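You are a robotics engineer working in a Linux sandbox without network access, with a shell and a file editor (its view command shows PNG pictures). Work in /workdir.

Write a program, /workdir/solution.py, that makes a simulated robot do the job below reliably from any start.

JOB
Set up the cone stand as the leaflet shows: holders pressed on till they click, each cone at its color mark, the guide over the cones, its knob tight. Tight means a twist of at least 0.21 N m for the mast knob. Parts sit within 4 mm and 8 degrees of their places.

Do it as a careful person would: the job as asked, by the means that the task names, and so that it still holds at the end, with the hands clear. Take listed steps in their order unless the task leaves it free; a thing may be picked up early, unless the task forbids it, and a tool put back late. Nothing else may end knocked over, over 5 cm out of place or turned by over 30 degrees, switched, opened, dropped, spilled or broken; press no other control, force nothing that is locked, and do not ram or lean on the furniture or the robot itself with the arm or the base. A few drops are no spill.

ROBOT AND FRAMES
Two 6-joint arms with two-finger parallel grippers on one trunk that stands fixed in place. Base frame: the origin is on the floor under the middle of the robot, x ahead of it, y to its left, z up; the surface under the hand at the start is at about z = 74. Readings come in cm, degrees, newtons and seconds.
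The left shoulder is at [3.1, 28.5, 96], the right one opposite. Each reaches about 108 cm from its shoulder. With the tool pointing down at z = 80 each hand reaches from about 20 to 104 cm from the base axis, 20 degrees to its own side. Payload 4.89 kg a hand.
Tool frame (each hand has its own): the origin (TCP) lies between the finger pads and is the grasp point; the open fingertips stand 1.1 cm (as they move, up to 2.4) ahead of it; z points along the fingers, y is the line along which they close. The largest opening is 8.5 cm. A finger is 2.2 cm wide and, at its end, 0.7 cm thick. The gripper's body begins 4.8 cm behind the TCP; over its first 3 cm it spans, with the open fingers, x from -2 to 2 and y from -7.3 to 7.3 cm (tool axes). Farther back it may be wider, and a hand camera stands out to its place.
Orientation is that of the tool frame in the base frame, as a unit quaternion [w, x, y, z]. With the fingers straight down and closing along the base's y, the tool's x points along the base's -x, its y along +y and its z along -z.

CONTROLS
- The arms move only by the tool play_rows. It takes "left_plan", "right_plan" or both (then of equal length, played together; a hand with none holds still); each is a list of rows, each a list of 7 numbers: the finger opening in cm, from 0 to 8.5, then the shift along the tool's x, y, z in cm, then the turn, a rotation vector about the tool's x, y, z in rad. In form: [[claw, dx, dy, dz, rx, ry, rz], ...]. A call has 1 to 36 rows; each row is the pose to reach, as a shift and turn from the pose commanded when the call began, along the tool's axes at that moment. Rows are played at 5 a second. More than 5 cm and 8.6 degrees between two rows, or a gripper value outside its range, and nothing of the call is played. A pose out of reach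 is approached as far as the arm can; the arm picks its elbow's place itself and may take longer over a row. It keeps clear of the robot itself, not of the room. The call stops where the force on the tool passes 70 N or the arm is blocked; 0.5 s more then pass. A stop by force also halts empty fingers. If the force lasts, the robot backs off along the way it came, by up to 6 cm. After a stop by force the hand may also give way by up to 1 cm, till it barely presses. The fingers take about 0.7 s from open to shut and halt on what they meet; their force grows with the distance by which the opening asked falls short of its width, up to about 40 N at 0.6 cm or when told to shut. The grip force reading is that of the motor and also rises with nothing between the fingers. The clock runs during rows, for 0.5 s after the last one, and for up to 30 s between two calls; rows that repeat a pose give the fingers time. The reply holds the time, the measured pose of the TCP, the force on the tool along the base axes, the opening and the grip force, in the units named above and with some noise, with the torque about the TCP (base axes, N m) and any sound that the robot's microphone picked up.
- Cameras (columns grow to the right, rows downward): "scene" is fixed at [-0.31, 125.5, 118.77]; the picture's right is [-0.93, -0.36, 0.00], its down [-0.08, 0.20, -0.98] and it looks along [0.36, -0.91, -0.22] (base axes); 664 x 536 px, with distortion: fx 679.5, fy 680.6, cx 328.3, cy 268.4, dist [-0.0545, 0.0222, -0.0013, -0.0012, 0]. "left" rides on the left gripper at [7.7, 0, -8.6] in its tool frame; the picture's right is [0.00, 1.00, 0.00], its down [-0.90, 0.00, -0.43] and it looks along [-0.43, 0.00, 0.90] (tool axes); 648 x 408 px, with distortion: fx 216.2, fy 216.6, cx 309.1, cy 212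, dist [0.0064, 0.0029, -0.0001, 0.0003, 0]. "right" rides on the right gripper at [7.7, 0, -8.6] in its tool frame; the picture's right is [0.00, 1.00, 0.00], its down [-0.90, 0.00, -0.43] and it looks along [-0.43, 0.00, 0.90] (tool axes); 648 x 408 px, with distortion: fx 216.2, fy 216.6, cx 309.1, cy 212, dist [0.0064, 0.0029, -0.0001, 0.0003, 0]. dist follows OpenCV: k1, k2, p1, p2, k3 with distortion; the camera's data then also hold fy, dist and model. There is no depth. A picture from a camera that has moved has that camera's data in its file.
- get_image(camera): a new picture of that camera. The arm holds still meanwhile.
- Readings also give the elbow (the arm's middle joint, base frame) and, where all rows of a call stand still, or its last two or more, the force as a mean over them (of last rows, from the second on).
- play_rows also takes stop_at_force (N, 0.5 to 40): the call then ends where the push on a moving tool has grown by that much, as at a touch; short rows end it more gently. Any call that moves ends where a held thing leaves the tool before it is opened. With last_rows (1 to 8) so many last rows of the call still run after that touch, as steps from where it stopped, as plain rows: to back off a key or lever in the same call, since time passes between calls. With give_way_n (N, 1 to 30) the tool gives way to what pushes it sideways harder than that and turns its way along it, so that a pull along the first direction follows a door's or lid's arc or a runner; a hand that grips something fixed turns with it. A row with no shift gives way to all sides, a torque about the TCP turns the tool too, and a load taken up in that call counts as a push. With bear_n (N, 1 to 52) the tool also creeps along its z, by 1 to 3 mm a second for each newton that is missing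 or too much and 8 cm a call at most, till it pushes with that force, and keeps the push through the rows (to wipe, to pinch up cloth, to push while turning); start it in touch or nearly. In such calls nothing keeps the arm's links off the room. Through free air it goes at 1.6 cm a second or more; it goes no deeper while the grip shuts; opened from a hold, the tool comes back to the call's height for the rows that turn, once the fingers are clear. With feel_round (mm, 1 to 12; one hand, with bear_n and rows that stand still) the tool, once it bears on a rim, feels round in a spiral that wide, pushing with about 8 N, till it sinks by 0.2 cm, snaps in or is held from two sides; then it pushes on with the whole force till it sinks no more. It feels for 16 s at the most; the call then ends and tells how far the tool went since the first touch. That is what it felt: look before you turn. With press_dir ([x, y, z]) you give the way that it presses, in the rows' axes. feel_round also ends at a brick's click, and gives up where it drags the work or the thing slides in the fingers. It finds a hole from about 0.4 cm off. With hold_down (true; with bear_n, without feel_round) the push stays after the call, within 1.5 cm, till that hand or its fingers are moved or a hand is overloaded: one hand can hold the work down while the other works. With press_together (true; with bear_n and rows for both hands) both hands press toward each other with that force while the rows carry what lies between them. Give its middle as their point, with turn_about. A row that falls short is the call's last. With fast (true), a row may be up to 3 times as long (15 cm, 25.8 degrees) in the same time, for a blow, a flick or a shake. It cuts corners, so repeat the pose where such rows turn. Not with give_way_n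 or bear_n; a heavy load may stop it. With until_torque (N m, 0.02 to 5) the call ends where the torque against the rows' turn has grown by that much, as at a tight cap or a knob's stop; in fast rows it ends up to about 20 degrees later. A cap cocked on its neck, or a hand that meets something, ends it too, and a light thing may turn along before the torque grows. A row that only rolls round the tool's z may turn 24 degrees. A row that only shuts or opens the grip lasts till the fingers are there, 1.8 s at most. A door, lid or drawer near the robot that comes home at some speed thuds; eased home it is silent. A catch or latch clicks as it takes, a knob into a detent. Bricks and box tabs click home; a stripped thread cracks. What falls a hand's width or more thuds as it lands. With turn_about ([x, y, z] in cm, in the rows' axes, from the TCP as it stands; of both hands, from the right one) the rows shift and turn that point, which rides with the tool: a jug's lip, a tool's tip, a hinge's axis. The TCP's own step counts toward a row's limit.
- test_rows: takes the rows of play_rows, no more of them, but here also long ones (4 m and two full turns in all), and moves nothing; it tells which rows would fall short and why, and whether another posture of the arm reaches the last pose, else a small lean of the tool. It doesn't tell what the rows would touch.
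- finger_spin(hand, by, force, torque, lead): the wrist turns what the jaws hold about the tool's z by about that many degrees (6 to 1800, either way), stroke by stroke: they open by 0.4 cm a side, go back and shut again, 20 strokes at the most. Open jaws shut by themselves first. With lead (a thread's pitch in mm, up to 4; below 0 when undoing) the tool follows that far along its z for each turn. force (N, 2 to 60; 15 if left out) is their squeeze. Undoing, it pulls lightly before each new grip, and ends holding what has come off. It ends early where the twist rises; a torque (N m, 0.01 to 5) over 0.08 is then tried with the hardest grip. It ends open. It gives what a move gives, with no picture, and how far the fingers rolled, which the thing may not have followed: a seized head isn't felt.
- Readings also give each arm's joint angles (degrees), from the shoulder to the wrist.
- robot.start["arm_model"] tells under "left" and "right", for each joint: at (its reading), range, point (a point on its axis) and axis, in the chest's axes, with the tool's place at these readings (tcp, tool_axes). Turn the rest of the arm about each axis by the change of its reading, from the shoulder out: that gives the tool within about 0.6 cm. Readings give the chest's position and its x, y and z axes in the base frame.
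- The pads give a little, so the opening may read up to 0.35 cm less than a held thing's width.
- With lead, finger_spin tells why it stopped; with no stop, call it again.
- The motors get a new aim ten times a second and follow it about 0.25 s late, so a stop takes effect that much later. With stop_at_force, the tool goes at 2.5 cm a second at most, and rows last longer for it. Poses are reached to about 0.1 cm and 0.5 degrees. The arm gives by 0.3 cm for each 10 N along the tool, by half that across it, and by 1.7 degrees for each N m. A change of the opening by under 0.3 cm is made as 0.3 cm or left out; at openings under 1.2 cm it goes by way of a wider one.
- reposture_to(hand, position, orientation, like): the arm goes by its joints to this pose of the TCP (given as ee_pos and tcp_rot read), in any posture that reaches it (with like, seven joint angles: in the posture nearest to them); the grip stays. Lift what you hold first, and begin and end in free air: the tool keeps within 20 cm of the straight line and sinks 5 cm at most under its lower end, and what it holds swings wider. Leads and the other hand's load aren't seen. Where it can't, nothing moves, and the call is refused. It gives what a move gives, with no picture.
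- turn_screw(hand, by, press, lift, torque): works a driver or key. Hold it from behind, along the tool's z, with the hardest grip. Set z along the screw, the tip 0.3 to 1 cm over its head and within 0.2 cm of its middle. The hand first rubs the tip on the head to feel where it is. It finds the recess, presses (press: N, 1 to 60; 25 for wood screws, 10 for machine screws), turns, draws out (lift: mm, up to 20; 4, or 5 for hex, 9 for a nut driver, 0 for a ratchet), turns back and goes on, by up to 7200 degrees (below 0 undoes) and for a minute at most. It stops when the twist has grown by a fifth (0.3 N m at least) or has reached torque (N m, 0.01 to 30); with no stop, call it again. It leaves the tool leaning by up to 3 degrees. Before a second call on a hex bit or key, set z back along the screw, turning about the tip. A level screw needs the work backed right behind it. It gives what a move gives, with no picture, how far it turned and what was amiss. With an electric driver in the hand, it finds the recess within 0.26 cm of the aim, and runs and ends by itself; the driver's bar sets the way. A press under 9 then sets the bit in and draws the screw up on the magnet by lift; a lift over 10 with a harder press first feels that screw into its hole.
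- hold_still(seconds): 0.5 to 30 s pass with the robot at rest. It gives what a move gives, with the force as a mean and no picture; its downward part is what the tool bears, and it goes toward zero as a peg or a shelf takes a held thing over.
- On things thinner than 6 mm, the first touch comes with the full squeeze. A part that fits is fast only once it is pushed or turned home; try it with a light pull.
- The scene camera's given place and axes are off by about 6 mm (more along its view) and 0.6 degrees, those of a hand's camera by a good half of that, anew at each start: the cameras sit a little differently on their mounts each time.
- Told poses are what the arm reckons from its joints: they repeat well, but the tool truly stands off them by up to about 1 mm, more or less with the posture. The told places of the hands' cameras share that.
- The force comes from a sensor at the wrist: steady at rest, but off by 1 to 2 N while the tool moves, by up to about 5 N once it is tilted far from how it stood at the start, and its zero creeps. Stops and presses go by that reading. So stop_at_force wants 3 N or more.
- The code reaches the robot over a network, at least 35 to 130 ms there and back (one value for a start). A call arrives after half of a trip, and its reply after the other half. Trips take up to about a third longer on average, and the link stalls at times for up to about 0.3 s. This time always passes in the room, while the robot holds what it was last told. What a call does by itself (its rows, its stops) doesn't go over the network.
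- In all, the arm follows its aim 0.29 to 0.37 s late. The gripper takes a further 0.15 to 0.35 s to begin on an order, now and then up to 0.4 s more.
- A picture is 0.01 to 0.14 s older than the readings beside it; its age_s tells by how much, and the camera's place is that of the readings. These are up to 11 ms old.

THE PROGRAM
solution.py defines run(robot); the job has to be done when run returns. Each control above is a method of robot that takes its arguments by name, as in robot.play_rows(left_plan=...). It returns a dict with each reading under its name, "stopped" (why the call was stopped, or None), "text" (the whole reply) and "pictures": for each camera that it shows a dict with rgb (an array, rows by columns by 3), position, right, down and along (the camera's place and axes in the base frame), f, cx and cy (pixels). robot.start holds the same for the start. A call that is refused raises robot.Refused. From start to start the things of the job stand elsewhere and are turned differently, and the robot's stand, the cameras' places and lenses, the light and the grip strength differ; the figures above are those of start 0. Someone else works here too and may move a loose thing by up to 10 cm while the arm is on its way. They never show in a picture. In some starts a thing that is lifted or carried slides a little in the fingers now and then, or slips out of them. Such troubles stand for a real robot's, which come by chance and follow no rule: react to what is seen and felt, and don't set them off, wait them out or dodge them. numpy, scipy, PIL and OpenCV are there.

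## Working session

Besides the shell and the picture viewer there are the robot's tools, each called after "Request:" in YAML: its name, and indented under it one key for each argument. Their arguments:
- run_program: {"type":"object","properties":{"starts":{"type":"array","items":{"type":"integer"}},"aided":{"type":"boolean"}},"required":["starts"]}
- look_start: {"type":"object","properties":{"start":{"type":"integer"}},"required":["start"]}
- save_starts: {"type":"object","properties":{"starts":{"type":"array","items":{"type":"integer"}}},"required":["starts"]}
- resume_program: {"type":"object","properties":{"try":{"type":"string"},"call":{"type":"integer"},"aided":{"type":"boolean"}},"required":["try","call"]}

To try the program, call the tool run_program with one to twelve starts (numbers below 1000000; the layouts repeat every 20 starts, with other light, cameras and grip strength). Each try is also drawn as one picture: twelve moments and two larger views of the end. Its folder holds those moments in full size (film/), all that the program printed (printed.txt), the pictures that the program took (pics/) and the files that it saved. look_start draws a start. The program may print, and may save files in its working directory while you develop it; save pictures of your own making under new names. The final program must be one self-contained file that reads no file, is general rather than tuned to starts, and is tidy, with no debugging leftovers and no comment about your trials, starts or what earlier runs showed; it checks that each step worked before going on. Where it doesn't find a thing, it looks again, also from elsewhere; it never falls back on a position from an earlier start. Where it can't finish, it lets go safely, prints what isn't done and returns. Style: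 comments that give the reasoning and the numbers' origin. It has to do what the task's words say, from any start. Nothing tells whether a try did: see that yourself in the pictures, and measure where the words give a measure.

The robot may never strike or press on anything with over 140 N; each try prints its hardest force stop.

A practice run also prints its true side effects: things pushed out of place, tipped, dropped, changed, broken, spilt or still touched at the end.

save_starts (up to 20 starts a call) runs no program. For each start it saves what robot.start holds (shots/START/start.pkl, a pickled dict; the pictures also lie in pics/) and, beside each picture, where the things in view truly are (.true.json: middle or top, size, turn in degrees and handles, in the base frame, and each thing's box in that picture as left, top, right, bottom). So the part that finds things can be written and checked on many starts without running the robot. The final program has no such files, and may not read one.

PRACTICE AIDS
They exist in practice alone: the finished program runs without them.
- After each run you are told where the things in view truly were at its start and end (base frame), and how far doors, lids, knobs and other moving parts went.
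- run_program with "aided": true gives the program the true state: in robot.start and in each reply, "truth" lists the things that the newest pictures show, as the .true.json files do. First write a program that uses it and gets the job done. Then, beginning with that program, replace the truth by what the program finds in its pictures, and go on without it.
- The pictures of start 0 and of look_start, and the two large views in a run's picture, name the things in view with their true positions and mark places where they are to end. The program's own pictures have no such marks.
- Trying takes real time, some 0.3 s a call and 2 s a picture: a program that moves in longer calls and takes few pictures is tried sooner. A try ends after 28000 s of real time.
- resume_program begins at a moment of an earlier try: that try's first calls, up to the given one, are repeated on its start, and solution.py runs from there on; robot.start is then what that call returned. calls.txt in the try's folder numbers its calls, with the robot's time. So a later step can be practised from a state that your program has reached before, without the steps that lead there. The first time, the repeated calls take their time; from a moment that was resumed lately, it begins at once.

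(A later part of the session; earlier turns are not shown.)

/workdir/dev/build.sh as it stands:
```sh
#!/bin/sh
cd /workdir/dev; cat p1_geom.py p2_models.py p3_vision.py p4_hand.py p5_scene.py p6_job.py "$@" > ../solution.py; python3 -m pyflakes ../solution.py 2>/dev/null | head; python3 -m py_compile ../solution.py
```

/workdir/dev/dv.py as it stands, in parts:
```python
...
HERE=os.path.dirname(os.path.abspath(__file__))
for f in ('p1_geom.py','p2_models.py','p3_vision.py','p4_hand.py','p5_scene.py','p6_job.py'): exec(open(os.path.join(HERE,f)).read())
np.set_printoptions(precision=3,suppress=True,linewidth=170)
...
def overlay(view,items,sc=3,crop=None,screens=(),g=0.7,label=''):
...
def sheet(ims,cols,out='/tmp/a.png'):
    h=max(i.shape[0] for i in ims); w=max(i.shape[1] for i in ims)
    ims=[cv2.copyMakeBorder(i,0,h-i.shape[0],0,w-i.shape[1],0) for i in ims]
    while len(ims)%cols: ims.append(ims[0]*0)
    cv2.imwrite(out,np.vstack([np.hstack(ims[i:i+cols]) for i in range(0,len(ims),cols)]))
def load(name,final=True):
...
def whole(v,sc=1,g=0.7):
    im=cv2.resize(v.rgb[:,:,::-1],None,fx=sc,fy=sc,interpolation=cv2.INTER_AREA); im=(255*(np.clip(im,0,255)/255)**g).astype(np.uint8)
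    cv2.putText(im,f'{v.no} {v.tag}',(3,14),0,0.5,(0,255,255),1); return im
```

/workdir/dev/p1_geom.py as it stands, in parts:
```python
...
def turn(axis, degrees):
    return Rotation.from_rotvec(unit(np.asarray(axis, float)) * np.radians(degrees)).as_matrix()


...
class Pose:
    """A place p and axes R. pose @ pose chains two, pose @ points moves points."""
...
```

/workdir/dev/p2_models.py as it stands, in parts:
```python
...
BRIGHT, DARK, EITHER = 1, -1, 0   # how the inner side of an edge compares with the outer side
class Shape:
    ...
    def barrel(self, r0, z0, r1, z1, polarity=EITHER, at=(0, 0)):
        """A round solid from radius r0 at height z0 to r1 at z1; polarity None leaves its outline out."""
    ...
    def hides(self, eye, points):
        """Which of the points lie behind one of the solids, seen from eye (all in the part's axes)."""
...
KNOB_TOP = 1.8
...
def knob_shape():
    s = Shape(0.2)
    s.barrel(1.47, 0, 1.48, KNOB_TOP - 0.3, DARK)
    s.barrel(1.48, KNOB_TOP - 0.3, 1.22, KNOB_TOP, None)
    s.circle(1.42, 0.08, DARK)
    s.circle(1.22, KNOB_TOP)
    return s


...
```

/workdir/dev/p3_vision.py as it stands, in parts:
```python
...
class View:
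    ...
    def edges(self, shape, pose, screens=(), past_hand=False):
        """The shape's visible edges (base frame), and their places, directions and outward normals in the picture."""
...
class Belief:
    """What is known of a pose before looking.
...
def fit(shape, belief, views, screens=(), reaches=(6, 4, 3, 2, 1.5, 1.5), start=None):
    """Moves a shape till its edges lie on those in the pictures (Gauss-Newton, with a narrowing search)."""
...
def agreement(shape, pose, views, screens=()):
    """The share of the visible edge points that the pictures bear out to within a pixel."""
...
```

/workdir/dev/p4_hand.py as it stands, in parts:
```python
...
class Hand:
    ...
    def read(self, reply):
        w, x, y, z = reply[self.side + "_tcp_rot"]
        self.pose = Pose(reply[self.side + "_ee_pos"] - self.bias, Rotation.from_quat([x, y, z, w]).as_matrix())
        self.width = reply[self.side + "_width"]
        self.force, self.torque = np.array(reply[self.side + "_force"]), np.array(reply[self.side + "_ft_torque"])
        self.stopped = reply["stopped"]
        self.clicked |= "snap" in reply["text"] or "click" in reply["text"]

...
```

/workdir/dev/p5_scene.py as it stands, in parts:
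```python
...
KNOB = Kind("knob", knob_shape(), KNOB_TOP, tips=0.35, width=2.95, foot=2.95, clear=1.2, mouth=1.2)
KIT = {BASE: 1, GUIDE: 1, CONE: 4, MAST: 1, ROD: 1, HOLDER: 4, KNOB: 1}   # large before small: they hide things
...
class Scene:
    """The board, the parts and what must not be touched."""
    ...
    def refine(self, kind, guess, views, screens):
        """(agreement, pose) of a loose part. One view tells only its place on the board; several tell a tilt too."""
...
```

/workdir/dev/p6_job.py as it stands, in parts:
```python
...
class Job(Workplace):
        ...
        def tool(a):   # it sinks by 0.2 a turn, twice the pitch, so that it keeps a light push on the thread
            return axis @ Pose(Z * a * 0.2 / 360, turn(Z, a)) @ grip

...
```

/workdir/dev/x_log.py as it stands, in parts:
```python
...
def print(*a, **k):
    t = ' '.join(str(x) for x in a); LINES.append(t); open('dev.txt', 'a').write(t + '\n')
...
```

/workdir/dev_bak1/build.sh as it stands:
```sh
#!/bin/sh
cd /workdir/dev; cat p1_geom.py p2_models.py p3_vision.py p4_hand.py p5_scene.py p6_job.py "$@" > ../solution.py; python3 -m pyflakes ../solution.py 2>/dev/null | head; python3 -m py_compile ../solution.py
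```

View /workdir/runs/023_start7/film.png

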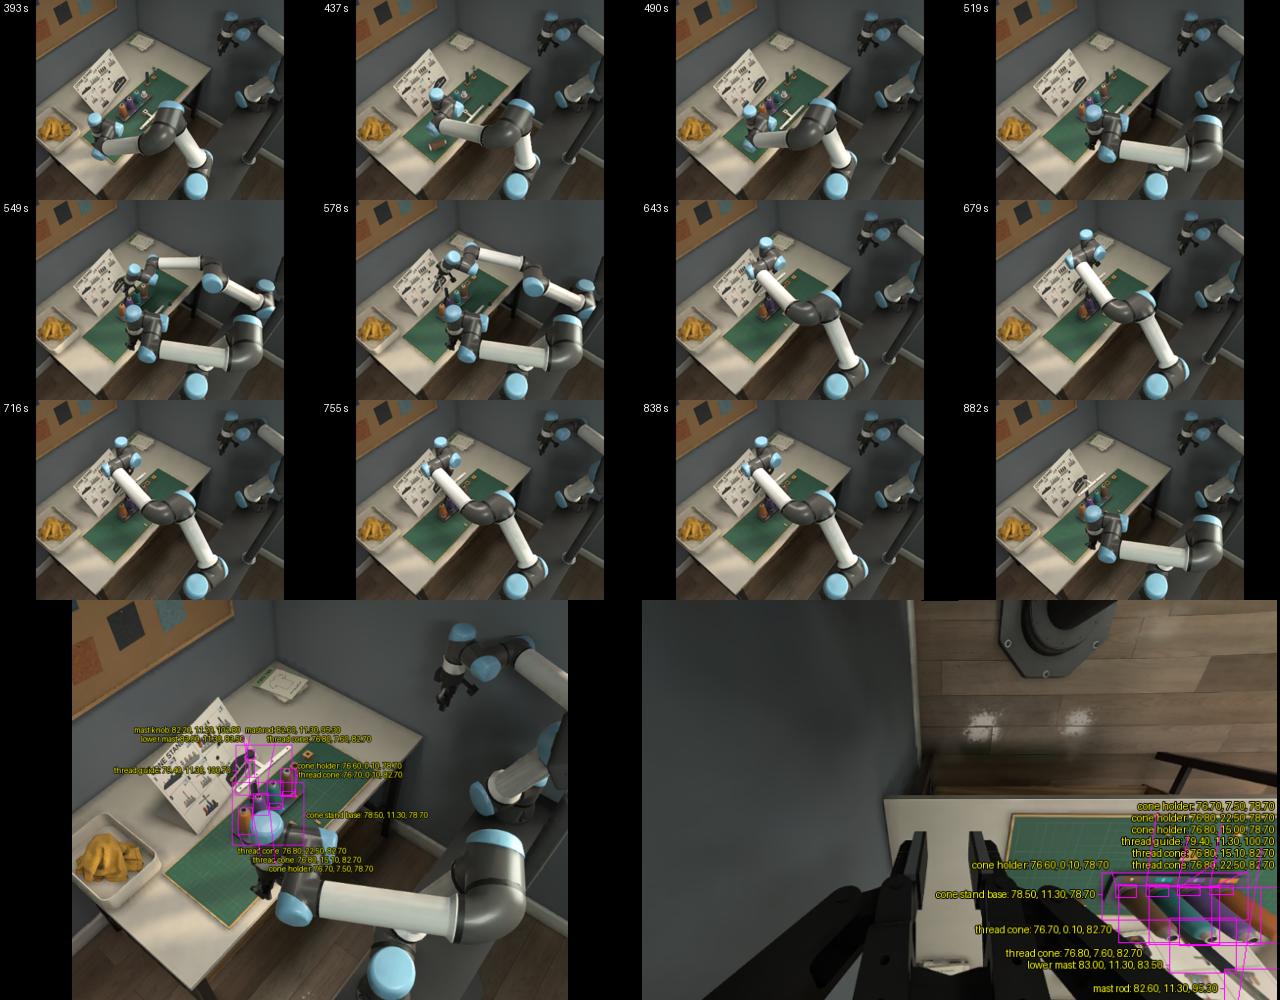

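```bash
cd /workdir/dev; cat > /tmp/t.py <<'E'
import sys; sys.path.insert(0,'/workdir/dev')
from dv import *
V=load('023_start7')
ims=[]
P=[Pose((57.006,-6.176,74.857)),Pose((56.9,-6.37,74.956))]
for k in (37,38,39,40):
    v=V[k]; print(k,v.tag,v.side,v.tool.p,v.bias if hasattr(v,'bias') else '')
    p=fit(KNOB.shape,Belief(P[0],(1,1,0.02,.05,.05,4)),[v]); print(p.p,agreement(KNOB.shape,p,[v]))
    ims.append(overlay(v,[(KNOB.shape,P[0])],5,(420,420),label=str(k)))
sheet(ims,2)
E
python3 /tmp/t.py
```

```text
37 look_from<confirm right [ 57.042 -13.14   94.893] 
[57.035 -6.164 74.855] 0.8075659239525681
38 pick<fetch left [57.04 -6.08 81.53] 
[57.059 -6.161 74.855] 0.5538490165005171
39 pick<fetch left [57.05 -6.11 77.59] 
[57.097 -6.187 74.854] 0.5934132281340958
40 pick<fetch left [57.04 -6.11 77.58] 
[57.123 -6.25  74.857] 0.6262186727691778
```

View /tmp/a.png

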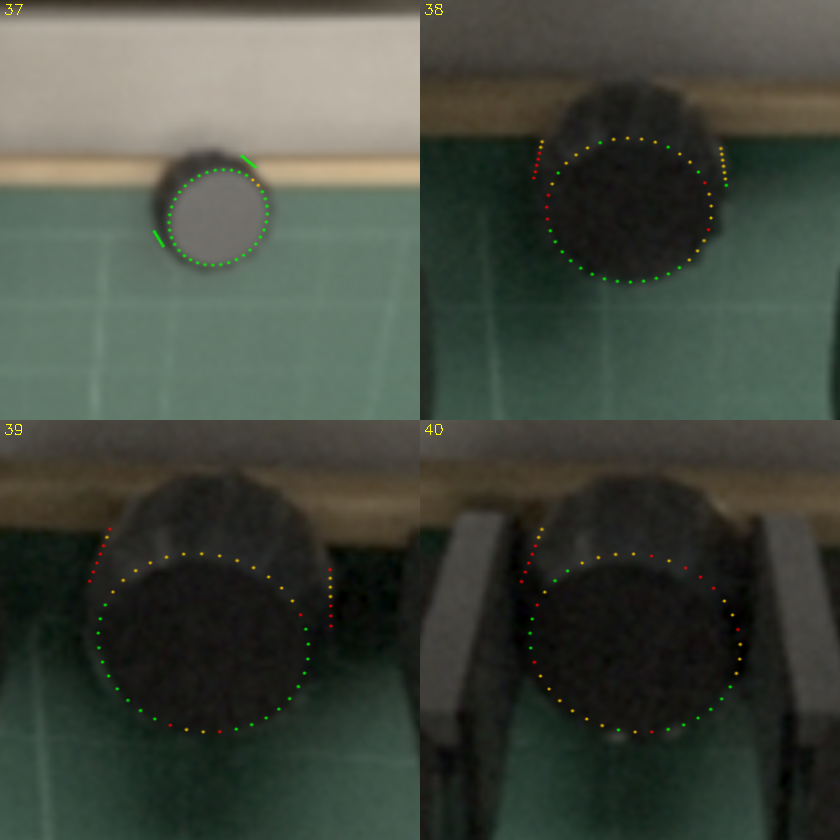

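```bash
cd /workdir/dev; python3 - <<'E'
s=open('p2_models.py').read()
s=s.replace("s.barrel(1.47, 0, 1.48, KNOB_TOP - 0.3, DARK)","s.barrel(1.44, 0, 1.48, KNOB_TOP - 0.3, DARK)")
open('p2_models.py','w').write(s)
E
cat > /tmp/t.py <<'E'
import sys; sys.path.insert(0,'/workdir/dev')
from dv import *
V=load('023_start7')
ims=[]
P=[Pose((57.006,-6.176,74.857)),Pose((56.9,-6.37,74.956))]
for k in (37,38,39,40):
    v=V[k]; print(k,v.tag,v.side,v.tool.p,v.bias if hasattr(v,'bias') else '')
    p=fit(KNOB.shape,Belief(P[0],(1,1,0.02,.05,.05,4)),[v]); print(p.p,agreement(KNOB.shape,p,[v]))
    ims.append(overlay(v,[(KNOB.shape,p)],5,(420,420),label=str(k)))
sheet(ims,2)
sc=Scene(Pose((72,11,74.857)))
s,p=sc.refine(KNOB,P[0],[V[38],V[37]],[]); print(s,p.p,p.tilt)
# check every model for self-hidden edges
for k in KIT:
    sh=k.shape; vis=np.zeros(len(sh.edges),bool)
    for a in range(0,360,20):
        for el in (20,50,80):
            eye=turn(Z,a)@turn(Y,-el)@X*30+Z*k.top/2
            vis|=~sh.hides(eye,sh.edges[:,:3])
    print(k.name,{int(n):round(vis[sh.edges[:,10]==n].mean(),2) for n in np.unique(sh.edges[:,10]) if vis[sh.edges[:,10]==n].mean()<0.95})
E
python3 /tmp/t.py
```

```text
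37 look_from<confirm right [ 57.042 -13.14   94.893] 
[57.048 -6.149 74.856] 0.8190812994048923
38 pick<fetch left [57.04 -6.08 81.53] 
[57.056 -6.157 74.855] 0.617635657396269
39 pick<fetch left [57.05 -6.11 77.59] 
[57.086 -6.179 74.855] 0.6373808724574098
40 pick<fetch left [57.04 -6.11 77.58] 
[57.111 -6.244 74.858] 0.6499496564697732
0.7207679233659048 [57.055 -6.146 74.855] 0.0012379002446782075
base {}
guide {19: np.float64(0.94)}
cone {0: np.float64(0.32)}
mast {}
rod {}
holder {}
knob {0: np.float64(0.82)}
```

View /tmp/a.png

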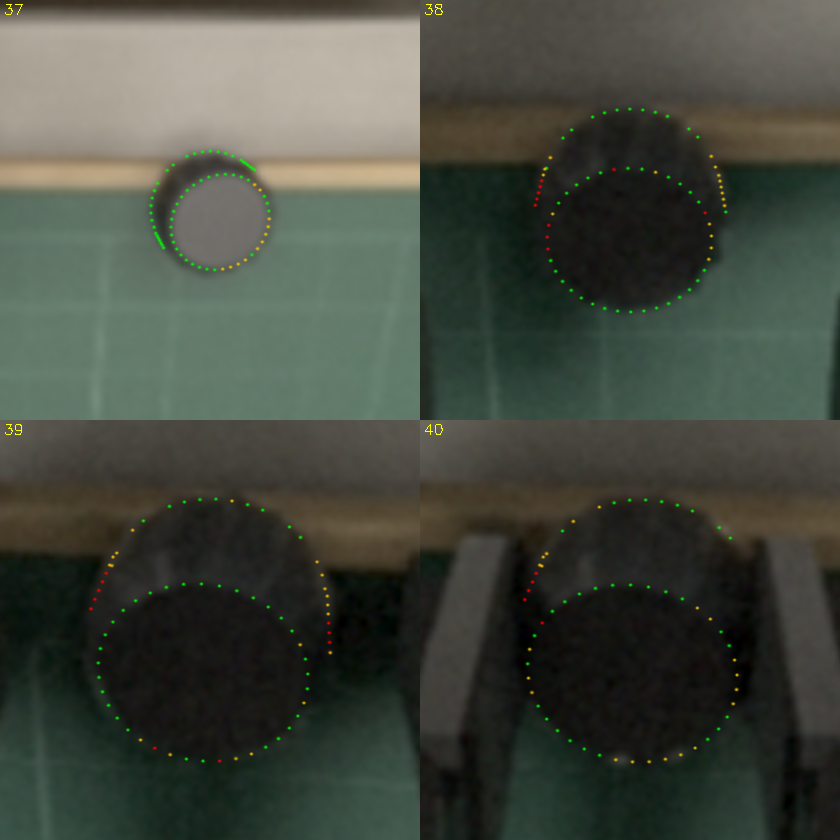

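```bash
cd /workdir/dev; ./build.sh x_log.py
```

```text
(no output)
```

Request:
run_program:
  starts: [2,5,6,8,9,10,11,12]
  aided: true

```text
start 2: the program ran to its end; ended at 1026 s after 544 calls; force stops 0; side effects: none; picture: runs/024_start2/film.png
truly, at the start (base frame, cm): cone stand base middle [72.9, 13.0, 78.7], turned -89.0 degrees; thread cone middle [72.2, 43.7, 80.6], turned -43.0 degrees; thread cone middle [58.7, 33.1, 80.6], turned -48.0 degrees; thread cone middle [70.2, 34.6, 80.6], turned 17.0 degrees; thread cone middle [59.9, 51.8, 80.6], turned -132.0 degrees; lower mast middle [77.2, -8.9, 81.9], turned -89.0 degrees; mast rod middle [77.3, -16.9, 82.7], turned -89.0 degrees; thread guide middle [57.4, 12.7, 77.0], turned -89.0 degrees; cone holder middle [57.7, -19.5, 77.1], turned -154.0 degrees; cone holder middle [52.6, -28.7, 77.1], turned -128.0 degrees; cone holder middle [68.7, -11.7, 77.1], turned 49.0 degrees; cone holder middle [71.2, -25.0, 77.1], turned -154.0 degrees; mast knob middle [58.8, -8.2, 75.8], turned -177.0 degrees; cone stand board middle [66.4, 12.9, 75.6], turned -89.0 degrees
truly, at the end (base frame, cm): cone stand base middle [72.9, 13.0, 78.7], turned -89.0 degrees; thread cone middle [70.9, 24.1, 82.7], turned -41.0 degrees; thread cone middle [71.0, 16.8, 82.7], turned -78.0 degrees; thread cone middle [71.2, 9.2, 82.7], turned 2.0 degrees; thread cone middle [71.2, 1.7, 82.7], turned -162.0 degrees; lower mast middle [77.4, 13.1, 83.5], turned -89.0 degrees; mast rod middle [85.8, -17.8, 75.1], turned -72.0 degrees; thread guide middle [57.4, 12.7, 77.0], turned -89.0 degrees; cone holder middle [71.0, 16.7, 78.7], turned -151.0 degrees; cone holder middle [71.3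, 1.7, 78.7], turned -128.0 degrees; cone holder middle [70.9, 24.2, 78.7], turned 47.0 degrees; cone holder middle [71.1, 9.3, 78.7], turned -154.0 degrees; mast knob middle [58.8, -8.2, 75.8], turned -177.0 degrees
pecks 0 0 0 0 0 0 0 0 0 
Trouble with the rod: no free way for the right hand.
Trouble with the rod: stopped in row 3 (right hand): the held thing left the tool.
Trouble with the rod: no free way for the right hand.
Trouble with the rod: it isn't where it was.
Trouble with the rod: it isn't where it was.
Trouble with the rod: there is no free grip on it.
GAVE UP the rod couldn't be fitted

start 5: the program ran to its end; ended at 710 s after 436 calls; force stops 0; side effects: none; picture: runs/024_start5/film.png
truly, at the start (base frame, cm): cone stand base middle [62.8, 12.6, 78.7], turned -91.0 degrees; thread cone middle [65.3, 47.7, 80.6], turned 165.0 degrees; thread cone middle [44.6, 38.2, 80.6], turned 170.0 degrees; thread cone middle [59.6, 35.7, 80.6], turned -171.0 degrees; thread cone middle [55.3, 44.7, 80.6], turned -77.0 degrees; lower mast middle [66.3, -9.4, 81.9], turned -91.0 degrees; mast rod middle [66.2, -17.4, 82.7], turned -91.0 degrees; thread guide middle [47.2, 12.9, 77.0], turned -91.0 degrees; cone holder middle [41.6, -13.8, 77.1], turned -92.0 degrees; cone holder middle [47.9, -23.8, 77.1], turned 7.0 degrees; cone holder middle [50.8, -10.6, 77.1], turned -155.0 degrees; cone holder middle [58.6, -21.0, 77.1], turned 20.0 degrees; mast knob middle [43.2, -5.6, 75.8], turned 180.0 degrees; cone stand board middle [56.2, 12.8, 75.6], turned -91.0 degrees; cone stand leaflet middle [90.3, 14.9, 87.3], turned -90.0 degrees
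truly, at the end (base frame, cm): cone stand base middle [62.8, 12.6, 78.7], turned -91.0 degrees; thread cone middle [61.1, 23.9, 82.7], turned 166.0 degrees; thread cone middle [61.0, 16.4, 82.7], turned 155.0 degrees; thread cone middle [60.9, 8.9, 82.7], turned -143.0 degrees; thread cone middle [60.8, 1.5, 82.7], turned -43.0 degrees; lower mast middle [66.6, -3.1, 77.9], turned 89.0 degrees; mast rod middle [66.2, -17.4, 82.7], turned -91.0 degrees; thread guide middle [47.2, 12.9, 77.0], turned -91.0 degrees; cone holder middle [61.1, 16.4, 78.8], turned -92.0 degrees; cone holder middle [60.8, 1.5, 78.7], turned 2.0 degrees; cone holder middle [61.1, 23.9, 78.7], turned -147.0 degrees; cone holder middle [60.9, 9.0, 78.7], turned 21.0 degrees; mast knob middle [43.2, -5.6, 75.8], turned 180.0 degrees; cone stand board middle [56.2, 12.8, 75.6], turned -91.0 degrees
pecks 0 0 0 0 0 0 0 0 
Trouble with the holder: stopped in row 10 (right hand): the held thing left the tool.
Trouble with the mast: stopped in row 5 (right hand): the held thing left the tool.
Trouble with the mast: there is no free grip on it.
Trouble with the mast: there is no free grip on it.
Trouble with the mast: there is no free grip on it.
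Trouble with the mast: it lies otherwise than it seemed from afar.
Trouble with the mast: there is no free grip on it.
GAVE UP the mast couldn't be fitted

start 6: the program ran to its end; ended at 845 s after 499 calls; force stops 0; side effects: none; picture: runs/024_start6/film.png
truly, at the start (base frame, cm): cone stand base middle [78.1, -4.0, 78.7], turned -90.0 degrees; thread cone middle [75.4, 34.6, 80.6], turned 147.0 degrees; thread cone middle [56.8, 14.9, 80.6], turned -26.0 degrees; thread cone middle [78.9, 15.9, 80.6], turned -177.0 degrees; thread cone middle [66.4, 34.9, 80.6], turned 158.0 degrees; lower mast middle [82.0, -26.0, 81.9], turned -90.0 degrees; mast rod middle [82.0, -34.0, 82.7], turned -90.0 degrees; thread guide middle [62.5, -4.0, 77.0], turned -90.0 degrees; cone holder middle [65.0, -30.6, 77.1], turned 4.0 degrees; cone holder middle [63.7, -47.4, 76.8], turned 168.0 degrees; cone holder middle [74.0, -31.0, 77.1], turned 86.0 degrees; cone holder middle [74.2, -45.2, 77.1], turned 97.0 degrees; mast knob middle [67.8, -22.8, 75.8], turned -53.0 degrees; cone stand board middle [71.5, -4.0, 75.6], turned -90.0 degrees
truly, at the end (base frame, cm): cone stand base middle [78.0, -4.0, 78.7], turned -90.0 degrees; thread cone middle [76.3, 7.2, 82.7], turned 146.0 degrees; thread cone middle [76.3, -0.2, 82.7], turned -56.0 degrees; thread cone middle [76.3, -7.7, 82.7], turned -162.0 degrees; thread cone middle [76.3, -15.2, 82.7], turned 128.0 degrees; lower mast middle [82.5, -4.0, 83.5], turned -90.0 degrees; mast rod middle [82.1, -4.0, 95.3], turned -90.0 degrees; thread guide middle [78.9, -4.0, 100.7], turned -91.0 degrees; cone holder middle [76.2, -0.2, 78.7], turned 2.0 degrees; cone holder middle [76.2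, -15.2, 78.7], turned 165.0 degrees; cone holder middle [76.2, 7.2, 78.7], turned 86.0 degrees; cone holder middle [76.2, -7.8, 78.7], turned 99.0 degrees; mast knob middle [81.7, -4.0, 102.8], turned -67.0 degrees
pecks 0 0 0 0 0 0 0 0 0 0 0 0 
DONE

start 8: the program ran to its end; ended at 857 s after 526 calls; force stops 0; side effects: none; picture: runs/024_start8/film.png
truly, at the start (base frame, cm): cone stand base middle [63.4, 3.7, 78.7], turned -91.0 degrees; thread cone middle [63.3, 41.6, 80.6], turned 68.0 degrees; thread cone middle [51.0, 30.0, 80.6], turned -94.0 degrees; thread cone middle [59.2, 29.8, 80.6], turned -86.0 degrees; thread cone middle [49.0, 40.1, 80.6], turned 114.0 degrees; lower mast middle [67.0, -18.4, 81.9], turned -91.0 degrees; mast rod middle [66.9, -26.4, 82.7], turned -91.0 degrees; thread guide middle [47.8, 3.9, 77.0], turned -91.0 degrees; cone holder middle [43.8, -22.6, 77.1], turned -1.0 degrees; cone holder middle [46.4, -31.6, 77.1], turned 89.0 degrees; cone holder middle [60.5, -21.4, 77.1], turned -74.0 degrees; cone holder middle [63.1, -33.5, 77.1], turned -133.0 degrees; mast knob middle [49.0, -16.6, 75.8], turned 40.0 degrees; cone stand board middle [56.8, 3.7, 75.6], turned -91.0 degrees
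truly, at the end (base frame, cm): cone stand base middle [63.4, 3.6, 78.7], turned -91.0 degrees; thread cone middle [61.7, 14.9, 82.7], turned 68.0 degrees; thread cone middle [61.5, 7.3, 82.7], turned -64.0 degrees; thread cone middle [61.5, 0.0, 82.7], turned -55.0 degrees; thread cone middle [61.4, -7.5, 82.7], turned 132.0 degrees; lower mast middle [67.8, 3.6, 83.5], turned -91.0 degrees; mast rod middle [67.4, 3.6, 95.3], turned -91.0 degrees; thread guide middle [64.3, 3.6, 100.7], turned -90.0 degrees; cone holder middle [61.6, 7.5, 78.7], turned 0.0 degrees; cone holder middle [61.4, -7.6, 78.7], turned 90.0 degrees; cone holder middle [61.7, 14.9, 78.7], turned -73.0 degrees; cone holder middle [61.5, 0.0, 78.7], turned -147.0 degrees; mast knob middle [67.1, 3.6, 102.8], turned 24.0 degrees
pecks 0 0 0 0 0 0 0 0 0 1 2 3 4 0 0 0 
Trouble with the cone: stopped in row 6 (left hand): the held thing left the tool.
DONE

start 9: the program ran to its end; ended at 858 s after 556 calls; force stops 0; side effects: none; picture: runs/024_start9/film.png
truly, at the start (base frame, cm): cone stand base middle [72.5, -1.6, 78.7], turned -91.0 degrees; thread cone middle [75.5, 30.2, 80.6], turned 176.0 degrees; thread cone middle [52.3, 21.4, 80.6], turned -43.0 degrees; thread cone middle [73.6, 18.7, 80.6], turned 91.0 degrees; thread cone middle [64.6, 36.7, 80.6], turned -81.0 degrees; lower mast middle [76.0, -23.7, 81.9], turned -91.0 degrees; mast rod middle [75.9, -31.7, 82.7], turned -91.0 degrees; thread guide middle [56.9, -1.3, 77.0], turned -91.0 degrees; cone holder middle [55.4, -28.3, 77.1], turned 89.0 degrees; cone holder middle [52.4, -36.0, 77.1], turned 168.0 degrees; cone holder middle [62.0, -33.4, 77.1], turned -102.0 degrees; cone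 holder middle [72.8, -42.5, 77.1], turned 23.0 degrees; mast knob middle [60.3, -22.1, 75.8], turned 16.0 degrees; cone stand board middle [65.9, -1.5, 75.6], turned -91.0 degrees
truly, at the end (base frame, cm): cone stand base middle [72.5, -1.6, 78.7], turned -91.0 degrees; thread cone middle [70.8, 9.6, 82.7], turned 176.0 degrees; thread cone middle [70.8, 2.2, 82.7], turned -12.0 degrees; thread cone middle [70.6, -5.4, 82.7], turned 106.0 degrees; thread cone middle [70.6, -12.8, 82.7], turned -49.0 degrees; lower mast middle [76.9, -1.7, 83.5], turned -91.0 degrees; mast rod middle [76.5, -1.7, 95.3], turned -91.0 degrees; thread guide middle [73.4, -1.6, 100.7], turned -91.0 degrees; cone holder middle [70.9, 9.7, 78.7], turned 101.0 degrees; cone holder middle [70.6, -5.3, 78.7], turned 176.0 degrees; cone holder middle [70.7, 2.2, 78.7], turned -103.0 degrees; cone holder middle [70.4, -12.8, 78.7], turned 23.0 degrees; mast knob middle [76.2, -1.7, 103.0], turned -37.0 degrees
pecks 0 0 0 0 0 0 0 0 0 0 0 0 
Trouble with the holder: stopped in row 8 (right hand): the held thing left the tool.
Trouble with the cone: stopped in row 6 (left hand): the held thing left the tool.
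DONE

start 10: the program ran to its end; ended at 861 s after 522 calls; force stops 0; side effects: none; picture: runs/024_start10/film.png
truly, at the start (base frame, cm): cone stand base middle [77.7, -0.1, 78.7], turned -90.0 degrees; thread cone middle [74.7, 34.3, 80.6], turned -144.0 degrees; thread cone middle [61.0, 21.0, 80.6], turned -131.0 degrees; thread cone middle [71.1, 25.0, 80.6], turned 3.0 degrees; thread cone middle [62.8, 35.7, 80.6], turned 58.0 degrees; lower mast middle [81.8, -22.0, 81.9], turned -90.0 degrees; mast rod middle [81.9, -30.0, 82.7], turned -90.0 degrees; thread guide middle [62.1, -0.2, 77.0], turned -90.0 degrees; cone holder middle [58.1, -26.3, 77.1], turned 8.0 degrees; cone holder middle [61.8, -37.5, 77.1], turned -169.0 degrees; cone holder middle [73.6, -29.9, 77.1], turned 47.0 degrees; cone holder middle [76.8, -41.0, 77.1], turned 170.0 degrees; mast knob middle [66.8, -21.5, 75.8], turned -91.0 degrees; cone stand board middle [71.1, -0.1, 75.6], turned -90.0 degrees
truly, at the end (base frame, cm): cone stand base middle [77.7, -0.1, 78.7], turned -90.0 degrees; thread cone middle [75.9, 11.1, 82.7], turned -144.0 degrees; thread cone middle [75.8, 3.6, 82.7], turned -161.0 degrees; thread cone middle [75.9, -3.9, 82.7], turned -27.0 degrees; thread cone middle [75.9, -11.3, 82.7], turned 73.0 degrees; lower mast middle [82.1, 0.0, 83.5], turned -90.0 degrees; mast rod middle [81.7, 0.0, 95.3], turned -90.0 degrees; thread guide middle [78.6, 0.0, 100.7], turned -90.0 degrees; cone holder middle [75.8, 3.7, 78.7], turned 7.0 degrees; cone holder middle [75.9, -3.8, 78.7], turned -170.0 degrees; cone holder middle [75.8, 11.2, 78.7], turned 46.0 degrees; cone holder middle [75.9, -11.3, 78.7], turned 170.0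 degrees; mast knob middle [81.4, 0.0, 102.8], turned -91.0 degrees
pecks 0 0 0 0 0 0 0 0 0 0 0 0 1 
DONE

start 11: the program ran to its end; ended at 812 s after 495 calls; force stops 0; side effects: none; picture: runs/024_start11/film.png
truly, at the start (base frame, cm): cone stand base middle [72.9, 5.4, 78.7], turned -90.0 degrees; thread cone middle [71.3, 46.2, 80.6], turned 179.0 degrees; thread cone middle [57.5, 26.3, 80.6], turned -36.0 degrees; thread cone middle [71.1, 29.5, 80.6], turned -104.0 degrees; thread cone middle [61.1, 38.3, 80.6], turned -120.0 degrees; lower mast middle [77.1, -16.6, 81.9], turned -90.0 degrees; mast rod middle [77.1, -24.6, 82.7], turned -90.0 degrees; thread guide middle [57.4, 5.2, 77.0], turned -90.0 degrees; cone holder middle [52.0, -14.9, 77.1], turned -73.0 degrees; cone holder middle [52.1, -28.4, 77.1], turned -130.0 degrees; cone holder middle [61.4, -19.9, 77.1], turned 100.0 degrees; cone holder middle [64.2, -35.5, 77.1], turned -101.0 degrees; mast knob middle [59.0, -13.3, 75.8], turned 90.0 degrees; cone stand board middle [66.4, 5.3, 75.6], turned -90.0 degrees
truly, at the end (base frame, cm): cone stand base middle [72.9, 5.3, 78.7], turned -90.0 degrees; thread cone middle [71.0, 16.6, 82.7], turned 179.0 degrees; thread cone middle [71.2, 9.1, 82.7], turned -21.0 degrees; thread cone middle [71.2, 1.6, 82.7], turned -134.0 degrees; thread cone middle [71.2, -5.9, 82.7], turned -100.0 degrees; lower mast middle [77.4, 5.4, 83.5], turned -90.0 degrees; mast rod middle [77.0, 5.4, 95.3], turned -90.0 degrees; thread guide middle [73.9, 5.4, 100.7], turned -91.0 degrees; cone holder middle [71.1, 9.1, 78.7], turned -72.0 degrees; cone holder middle [71.2, 1.6, 78.7], turned -130.0 degrees; cone holder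 middle [71.0, 16.6, 78.7], turned 101.0 degrees; cone holder middle [71.2, -5.9, 78.7], turned -102.0 degrees; mast knob middle [76.6, 5.4, 102.8], turned 75.0 degrees
pecks 0 0 0 0 0 0 0 0 0 0 0 0 1 
DONE

start 12: the program ran to its end; ended at 797 s after 494 calls; force stops 0; side effects: none; picture: runs/024_start12/film.png
truly, at the start (base frame, cm): cone stand base middle [63.0, 11.0, 78.7], turned -90.0 degrees; thread cone middle [63.8, 43.6, 80.6], turned -33.0 degrees; thread cone middle [49.8, 33.5, 80.6], turned -30.0 degrees; thread cone middle [61.6, 32.8, 80.6], turned 54.0 degrees; thread cone middle [52.2, 51.6, 80.6], turned -80.0 degrees; lower mast middle [67.0, -11.0, 81.9], turned -90.0 degrees; mast rod middle [67.0, -19.0, 82.7], turned -90.0 degrees; thread guide middle [47.5, 11.0, 77.0], turned -90.0 degrees; cone holder middle [43.1, -19.8, 77.1], turned -161.0 degrees; cone holder middle [48.5, -30.5, 77.1], turned 76.0 degrees; cone holder middle [58.8, -13.3, 77.1], turned 154.0 degrees; cone holder middle [62.2, -28.0, 77.1], turned 93.0 degrees; mast knob middle [43.8, -6.5, 75.8], turned -133.0 degrees; cone stand board middle [56.5, 11.0, 75.6], turned -90.0 degrees; cone stand leaflet middle [89.8, 1.8, 87.3], turned -85.0 degrees
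truly, at the end (base frame, cm): cone stand base middle [63.0, 11.0, 78.7], turned -90.0 degrees; thread cone middle [61.1, 22.2, 82.7], turned -33.0 degrees; thread cone middle [61.2, 14.8, 82.7], turned -60.0 degrees; thread cone middle [61.1, 7.2, 82.7], turned 21.0 degrees; thread cone middle [61.1, -0.2, 82.7], turned -110.0 degrees; lower mast middle [67.4, 11.0, 83.5], turned -90.0 degrees; mast rod middle [67.0, 11.1, 95.3], turned -90.0 degrees; thread guide middle [63.9, 11.1, 100.6], turned -90.0 degrees; cone holder middle [61.2, 14.7, 78.7], turned -162.0 degrees; cone holder middle [61.2, -0.2, 78.7], turned 75.0 degrees; cone holder middle [61.2, 22.2, 78.7], turned 146.0 degrees; cone holder middle [61.1, 7.3, 78.7], turned 93.0 degrees; mast knob middle [66.7, 11.1, 102.9], turned -117.0 degrees
pecks 0 0 0 0 0 0 0 0 0 0 0 0 
DONE
```

```bash
cd /workdir/runs/024_start2; awk '/MOUNT mast/{f=1} f' dev.txt | grep -v "   turn" | cut -c1-200 | head -90; grep -n HEARD dev.txt
```

```text
MOUNT mast [77.314 -8.987 74.928]
   track mast 0.94 [77.338 -8.929 74.925] 1.0 0.4 68
   plan 0.92 False
   pick mast right heading 1 lean 10 tool tilt 10
   track mast 0.91 [77.312 -8.968 74.916] 1.0 0.3 68
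   track mast 0.89 [77.3   -8.939 74.917] 1.1 0.1 70
   grip mast 0 0.82 pad [-0.007  0.003  0.001] foot [-0.012 -0.038  0.002] rot [ 0.237 -0.024  0.205] w 1.79 72
   grip mast 0.1 0.84 pad [-0.078  0.006  0.089] foot [-0.043 -0.036  0.083] rot [0.229 0.171 0.157] w 1.79 72
   measure base 0.74 moved [-0.029 -0.045 -0.011] top [71.145 12.935 82.468] yaw 0.9 tilt 0.0 72
   peck 0 sunk 0.94 off [0.036 0.039] [-0.6  0.7 -0.9] None
   press 20 left [0.022 0.036 0.006] [-1.7 -0.4 19.3] False
   measure base 0.78 moved [-0.008  0.01  -0.005] top [71.138 12.944 82.463] yaw 0.9 tilt 0.0 73
   measure mast 0.87 moved [ 0.021  0.003 -0.006] top [77.482 13.088 90.458] yaw 1.0 tilt 0.4 73
SNAP mount rod call 315 cpu 42
MOUNT rod [ 77.391 -16.995  74.927]
   track rod 0.83 [ 77.384 -16.949  74.926] 2.1 0.0 74
   plan 1.32 False
   pick rod right heading 2 lean 20 tool tilt 20
   track rod 0.86 [ 77.391 -16.959  74.923] 1.0 0.1 74
   track rod 0.76 [ 77.337 -16.943  74.918] 0.8 0.4 76
Trouble with the rod: no free way for the right hand.
SNAP free_hands  call 330 cpu 45
   grip rod 0 0.87 pad [-0.002  0.008  0.004] foot [-0.009 -0.001  0.007] rot [ 0.06  -0.031  0.046] w 1.2 79
   grip rod 0.1 0.89 pad [-0.044  0.01   0.103] foot [-0.089  0.005  0.12 ] rot [ 0.013 -0.197 -0.027] w 1.2 79
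   track rod 0.82 [ 77.324 -16.905  74.933] 0.1 0.1 82
SNAP mount rod call 348 cpu 46
MOUNT rod [ 77.324 -16.905  74.933]
   track rod 0.86 [ 77.318 -16.851  74.931] 1.1 0.1 83
   plan 1.32 False
   pick rod right heading 1 lean 20 tool tilt 20
   track rod 0.86 [ 77.257 -16.919  74.937] 0.6 0.1 83
   track rod 0.84 [ 77.174 -16.923  74.935] 0.4 0.2 85
Trouble with the rod: stopped in row 3 (right hand): the held thing left the tool.
SNAP free_hands  call 360 cpu 48
   stock rod 0 0.8 [ 77.375 -17.007  74.938] 3 0 [np.float64(0.8), np.float64(0.37), np.float64(0.42), np.float64(0.36)]
SNAP mount rod call 373 cpu 51
MOUNT rod [ 77.375 -17.007  74.938]
   track rod 0.82 [ 77.402 -16.978  74.936] 4.7 0.1 90
   plan 1.34 False
   pick rod right heading 5 lean 20 tool tilt 20
   track rod 0.85 [ 77.408 -16.992  74.927] 3.9 0.1 90
   track rod 0.83 [ 77.331 -16.993  74.925] 3.8 0.2 92
Trouble with the rod: no free way for the right hand.
SNAP free_hands  call 388 cpu 54
   track base 0.51 [71.154 12.899 74.926] 0.8 0.0 103
   track guide 0.85 [60.276 12.709 75.938] 1.0 0.0 103
   track knob 0.89 [58.814 -8.294 74.936] 0.5 0.0 103
   track base 0.54 [71.141 12.901 74.921] 1.0 0.0 109
   track guide 0.83 [60.259 12.724 75.921] 1.1 0.0 109
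   track knob 0.87 [58.819 -8.278 74.931] 0.5 0.0 109
   stock rod 4 0.47 [90.589 50.739 75.048] 8 87 [np.float64(0.37), np.float64(0.35), np.float64(0.34), np.float64(0.38), np.float64(0.41), np.float64(0.36), np.float64(0.47), np.float64(0.37), np.floa
SNAP mount rod call 447 cpu 2568
MOUNT rod [90.589 50.739 75.048]
Trouble with the rod: it isn't where it was.
SNAP free_hands  call 455 cpu 2569
   stock rod 4 0.58 [85.548 53.209 75.399] 84 91 [np.float64(0.38), np.float64(0.35), np.float64(0.35), np.float64(0.55), np.float64(0.57), np.float64(0.53), np.float64(0.58), np.float64(0.58), np.flo
SNAP mount rod call 466 cpu 2710
MOUNT rod [85.548 53.209 75.399]
   track rod 0.38 [87.872 54.743 75.333] 72.0 90.4 116
Trouble with the rod: it isn't where it was.
SNAP free_hands  call 472 cpu 2711
   track base 0.53 [71.148 12.926 74.924] 0.8 0.0 125
   track guide 0.86 [60.264 12.738 75.937] 0.9 0.0 125
   track knob 0.89 [58.801 -8.276 74.932] 0.5 0.0 125
   stock rod 4 0.5 [80.799 21.117 74.598] -72 85 [np.float64(0.36), np.float64(0.39), np.float64(0.41), np.float64(0.35), np.float64(0.36), np.float64(0.5), np.float64(0.39), np.float64(0.39), np.floa
SNAP mount rod call 503 cpu 3556
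MOUNT rod [80.799 21.117 74.598]
   track rod 0.59 [81.145 20.699 74.488] -74.2 84.9 127
   plan inf None
Trouble with the rod: there is no free grip on it.
SNAP free_hands  call 511 cpu 3557
   track base 0.42 [71.166 13.004 74.909] 0.7 0.0 130
   track guide 0.87 [60.265 12.721 75.939] 0.9 0.0 136
   track knob 0.89 [58.811 -8.277 74.935] 0.5 0.0 136
   stock base 4 0.52 [71.14  12.909 74.925] 1 0 [np.float64(0.49), np.float64(0.52), np.float64(0.37), np.float64(0.38), np.float64(0.49), np.float64(0.52), np.float64(0.37), np.float64(0.49), np.floa
   stock rod 4 0.51 [81.381  9.752 74.934] 30 0 [np.float64(0.51), np.float64(0.45), np.float64(0.51), np.float64(0.51), np.float64(0.46), np.float64(0.46), np.float64(0.46), np.float64(0.4), np.float
GAVE UP the rod couldn't be fitted
SNAP free_hands  call 542 cpu 4356
29:   HEARD 89 heard: snap
44:   HEARD 121 heard: snap
59:   HEARD 151 heard: snap
74:   HEARD 177 heard: snap
```

```bash
cd /workdir/runs/024_start5; awk '/MOUNT mast/{f=1} f' dev.txt | grep -v "   turn\|track cone\|track guide\|track knob\|track base" | cut -c1-200 | head -70; grep -n HEARD dev.txt; sed -n 1,3p calls.txt
```

```text
MOUNT mast [66.349 -9.411 74.88 ]
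   track mast 0.94 [66.399 -9.321 74.877] -2.0 0.3 76
   plan 0.36 False
   pick mast right heading -2 lean 0 tool tilt 0
   track mast 0.93 [66.349 -9.364 74.881] -1.5 0.2 76
   track mast 0.91 [66.334 -9.364 74.887] -0.8 0.1 78
Trouble with the mast: stopped in row 5 (right hand): the held thing left the tool.
SNAP free_hands  call 328 cpu 46
   stock mast 3 0.8 [66.832  3.914 77.507] -90 88 [np.float64(0.34), np.float64(0.44), np.float64(0.44), np.float64(0.41), np.float64(0.35), np.float64(0.37), np.float64(0.8), np.float64(0.8), np.floa
SNAP mount mast call 341 cpu 181
MOUNT mast [66.832  3.914 77.507]
   track mast 0.79 [67.399  3.775 76.484] -76.7 84.3 84
   plan inf None
Trouble with the mast: there is no free grip on it.
SNAP free_hands  call 347 cpu 182
   track mast 0.56 [67.059  2.859 77.848] -73.8 88.9 87
   track rod 0.75 [ 66.143 -17.36   74.89 ] -1.1 0.1 87
SNAP mount mast call 358 cpu 183
MOUNT mast [67.059  2.859 77.848]
   track mast 0.82 [67.464  3.904 76.28 ] -75.1 81.8 89
   plan inf None
Trouble with the mast: there is no free grip on it.
SNAP free_hands  call 364 cpu 184
   track mast 0.64 [67.213  3.925 77.329] -73.6 86.3 92
   track rod 0.77 [ 66.191 -17.401  74.884] -1.3 0.1 92
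SNAP mount mast call 375 cpu 185
MOUNT mast [67.213  3.925 77.329]
   track mast 0.67 [67.878  3.838 80.59 ] -71.2 93.5 94
   plan inf None
Trouble with the mast: there is no free grip on it.
SNAP free_hands  call 381 cpu 186
   track mast 0.47 [69.805  2.196 80.47 ] -67.5 91.6 97
   track rod 0.77 [ 66.168 -17.376  74.88 ] -1.3 0.1 97
SNAP mount mast call 392 cpu 188
MOUNT mast [69.805  2.196 80.47 ]
   track mast 0.54 [69.006  0.656 79.581] -74.1 87.2 99
   plan inf (array([ 40.598, -20.169,  75.769]), 90)
   pick mast left heading -92 lean 90 tool tilt 18
   track mast 0.39 [68.683 -1.169 79.92 ] -61.0 87.9 99
Trouble with the mast: it lies otherwise than it seemed from afar.
SNAP free_hands  call 403 cpu 189
   track mast 0.51 [68.248 -2.427 79.589] -65.3 89.5 103
   track rod 0.8 [ 66.158 -17.356  74.883] -0.9 0.2 103
SNAP mount mast call 417 cpu 190
MOUNT mast [68.248 -2.427 79.589]
   track mast 0.67 [67.276 -2.989 83.113] -64.0 102.5 105
   plan inf None
Trouble with the mast: there is no free grip on it.
SNAP free_hands  call 423 cpu 191
   track mast 0.45 [68.935 -2.045 82.264] -62.0 99.5 108
   track rod 0.8 [ 66.231 -17.393  74.889] -1.7 0.2 108
   stock mast 3 0.75 [ 66.269 -10.022  78.382] 88 94 [np.float64(0.43), np.float64(0.39), np.float64(0.4), np.float64(0.37), np.float64(0.43), np.float64(0.39), np.float64(0.42), np.float64(0.49), np.
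GAVE UP the mast couldn't be fitted
SNAP free_hands  call 434 cpu 328
30:   HEARD 93 heard: snap
45:   HEARD 122 heard: snap
60:   HEARD 149 heard: snap
88:   HEARD 204 heard: snap
1 1.7 s play_rows
2 3.7 s play_rows
3 3.8 s get_image
```

View /workdir/runs/024_start2/film.png

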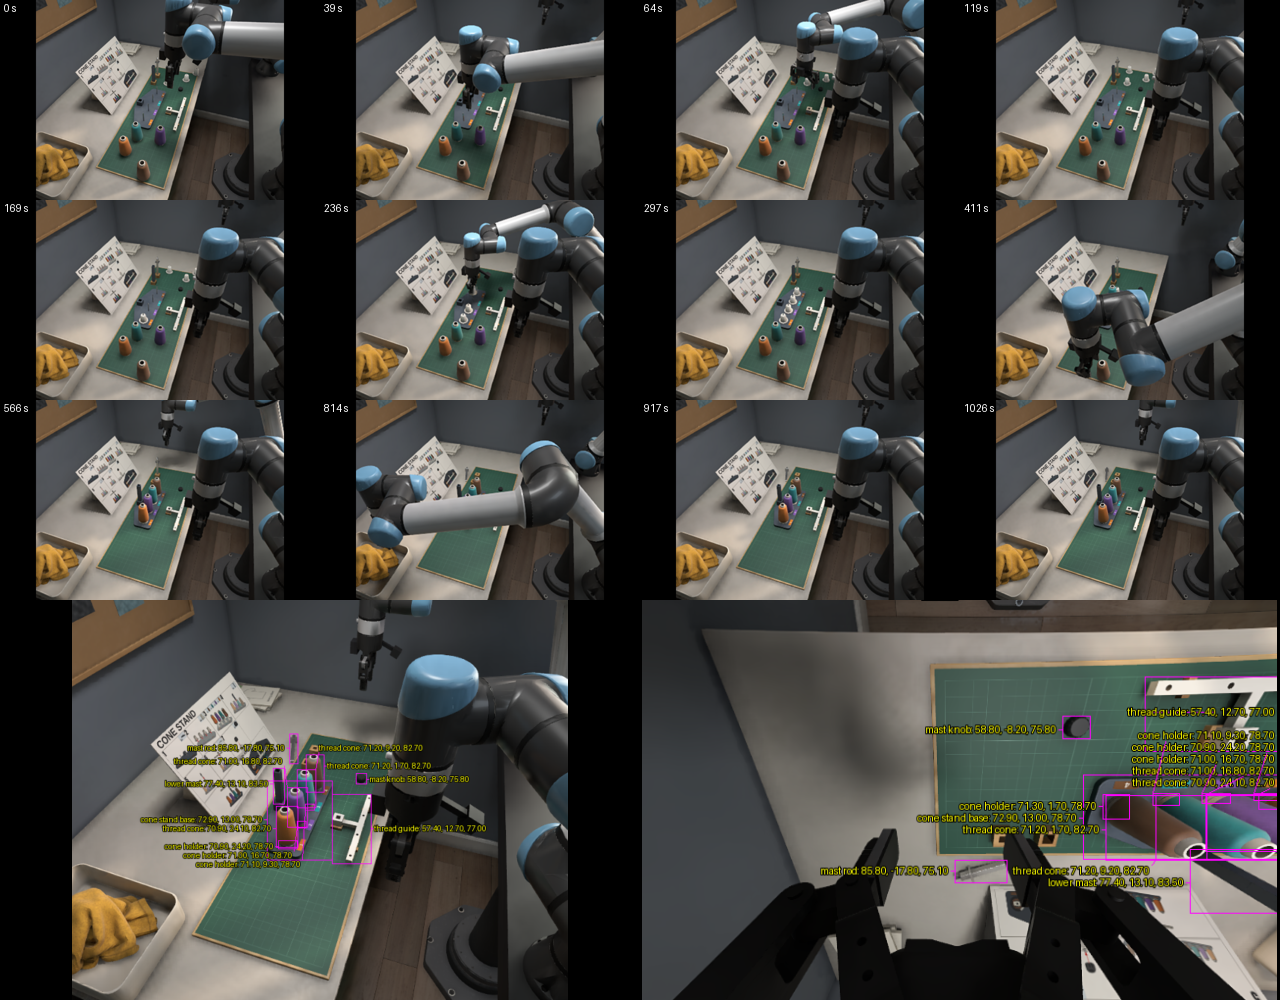

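```bash
cd /workdir/dev; cat > /tmp/t.py <<'E'
import sys; sys.path.insert(0,'/workdir/dev')
from dv import *
V=load('024_start2')
ims=[whole(V[k]) for k in (92,93,94,95,96,97)]
V=load('024_start5')
ims+=[whole(V[k]) for k in (81,82)]
sheet(ims,2)
E
python3 /tmp/t.py; sed -n 374,395p ../runs/024_start2/calls.txt
```

```text
374 569.9 s play_rows
375 571.0 s play_rows
376 571.0 s get_image
377 573.1 s play_rows
378 574.2 s play_rows
379 574.3 s get_image
380 575.9 s play_rows
381 579.0 s play_rows
382 579.1 s get_image
383 581.1 s play_rows
384 581.2 s get_image
385 582.7 s play_rows
386 586.6 s play_rows
387 587.7 s play_rows
388 587.7 s get_image
389 591.3 s play_rows
390 592.6 s play_rows
391 596.4 s play_rows
392 598.9 s hold_still
393 600.4 s play_rows
394 601.5 s play_rows
395 603.2 s play_rows
```

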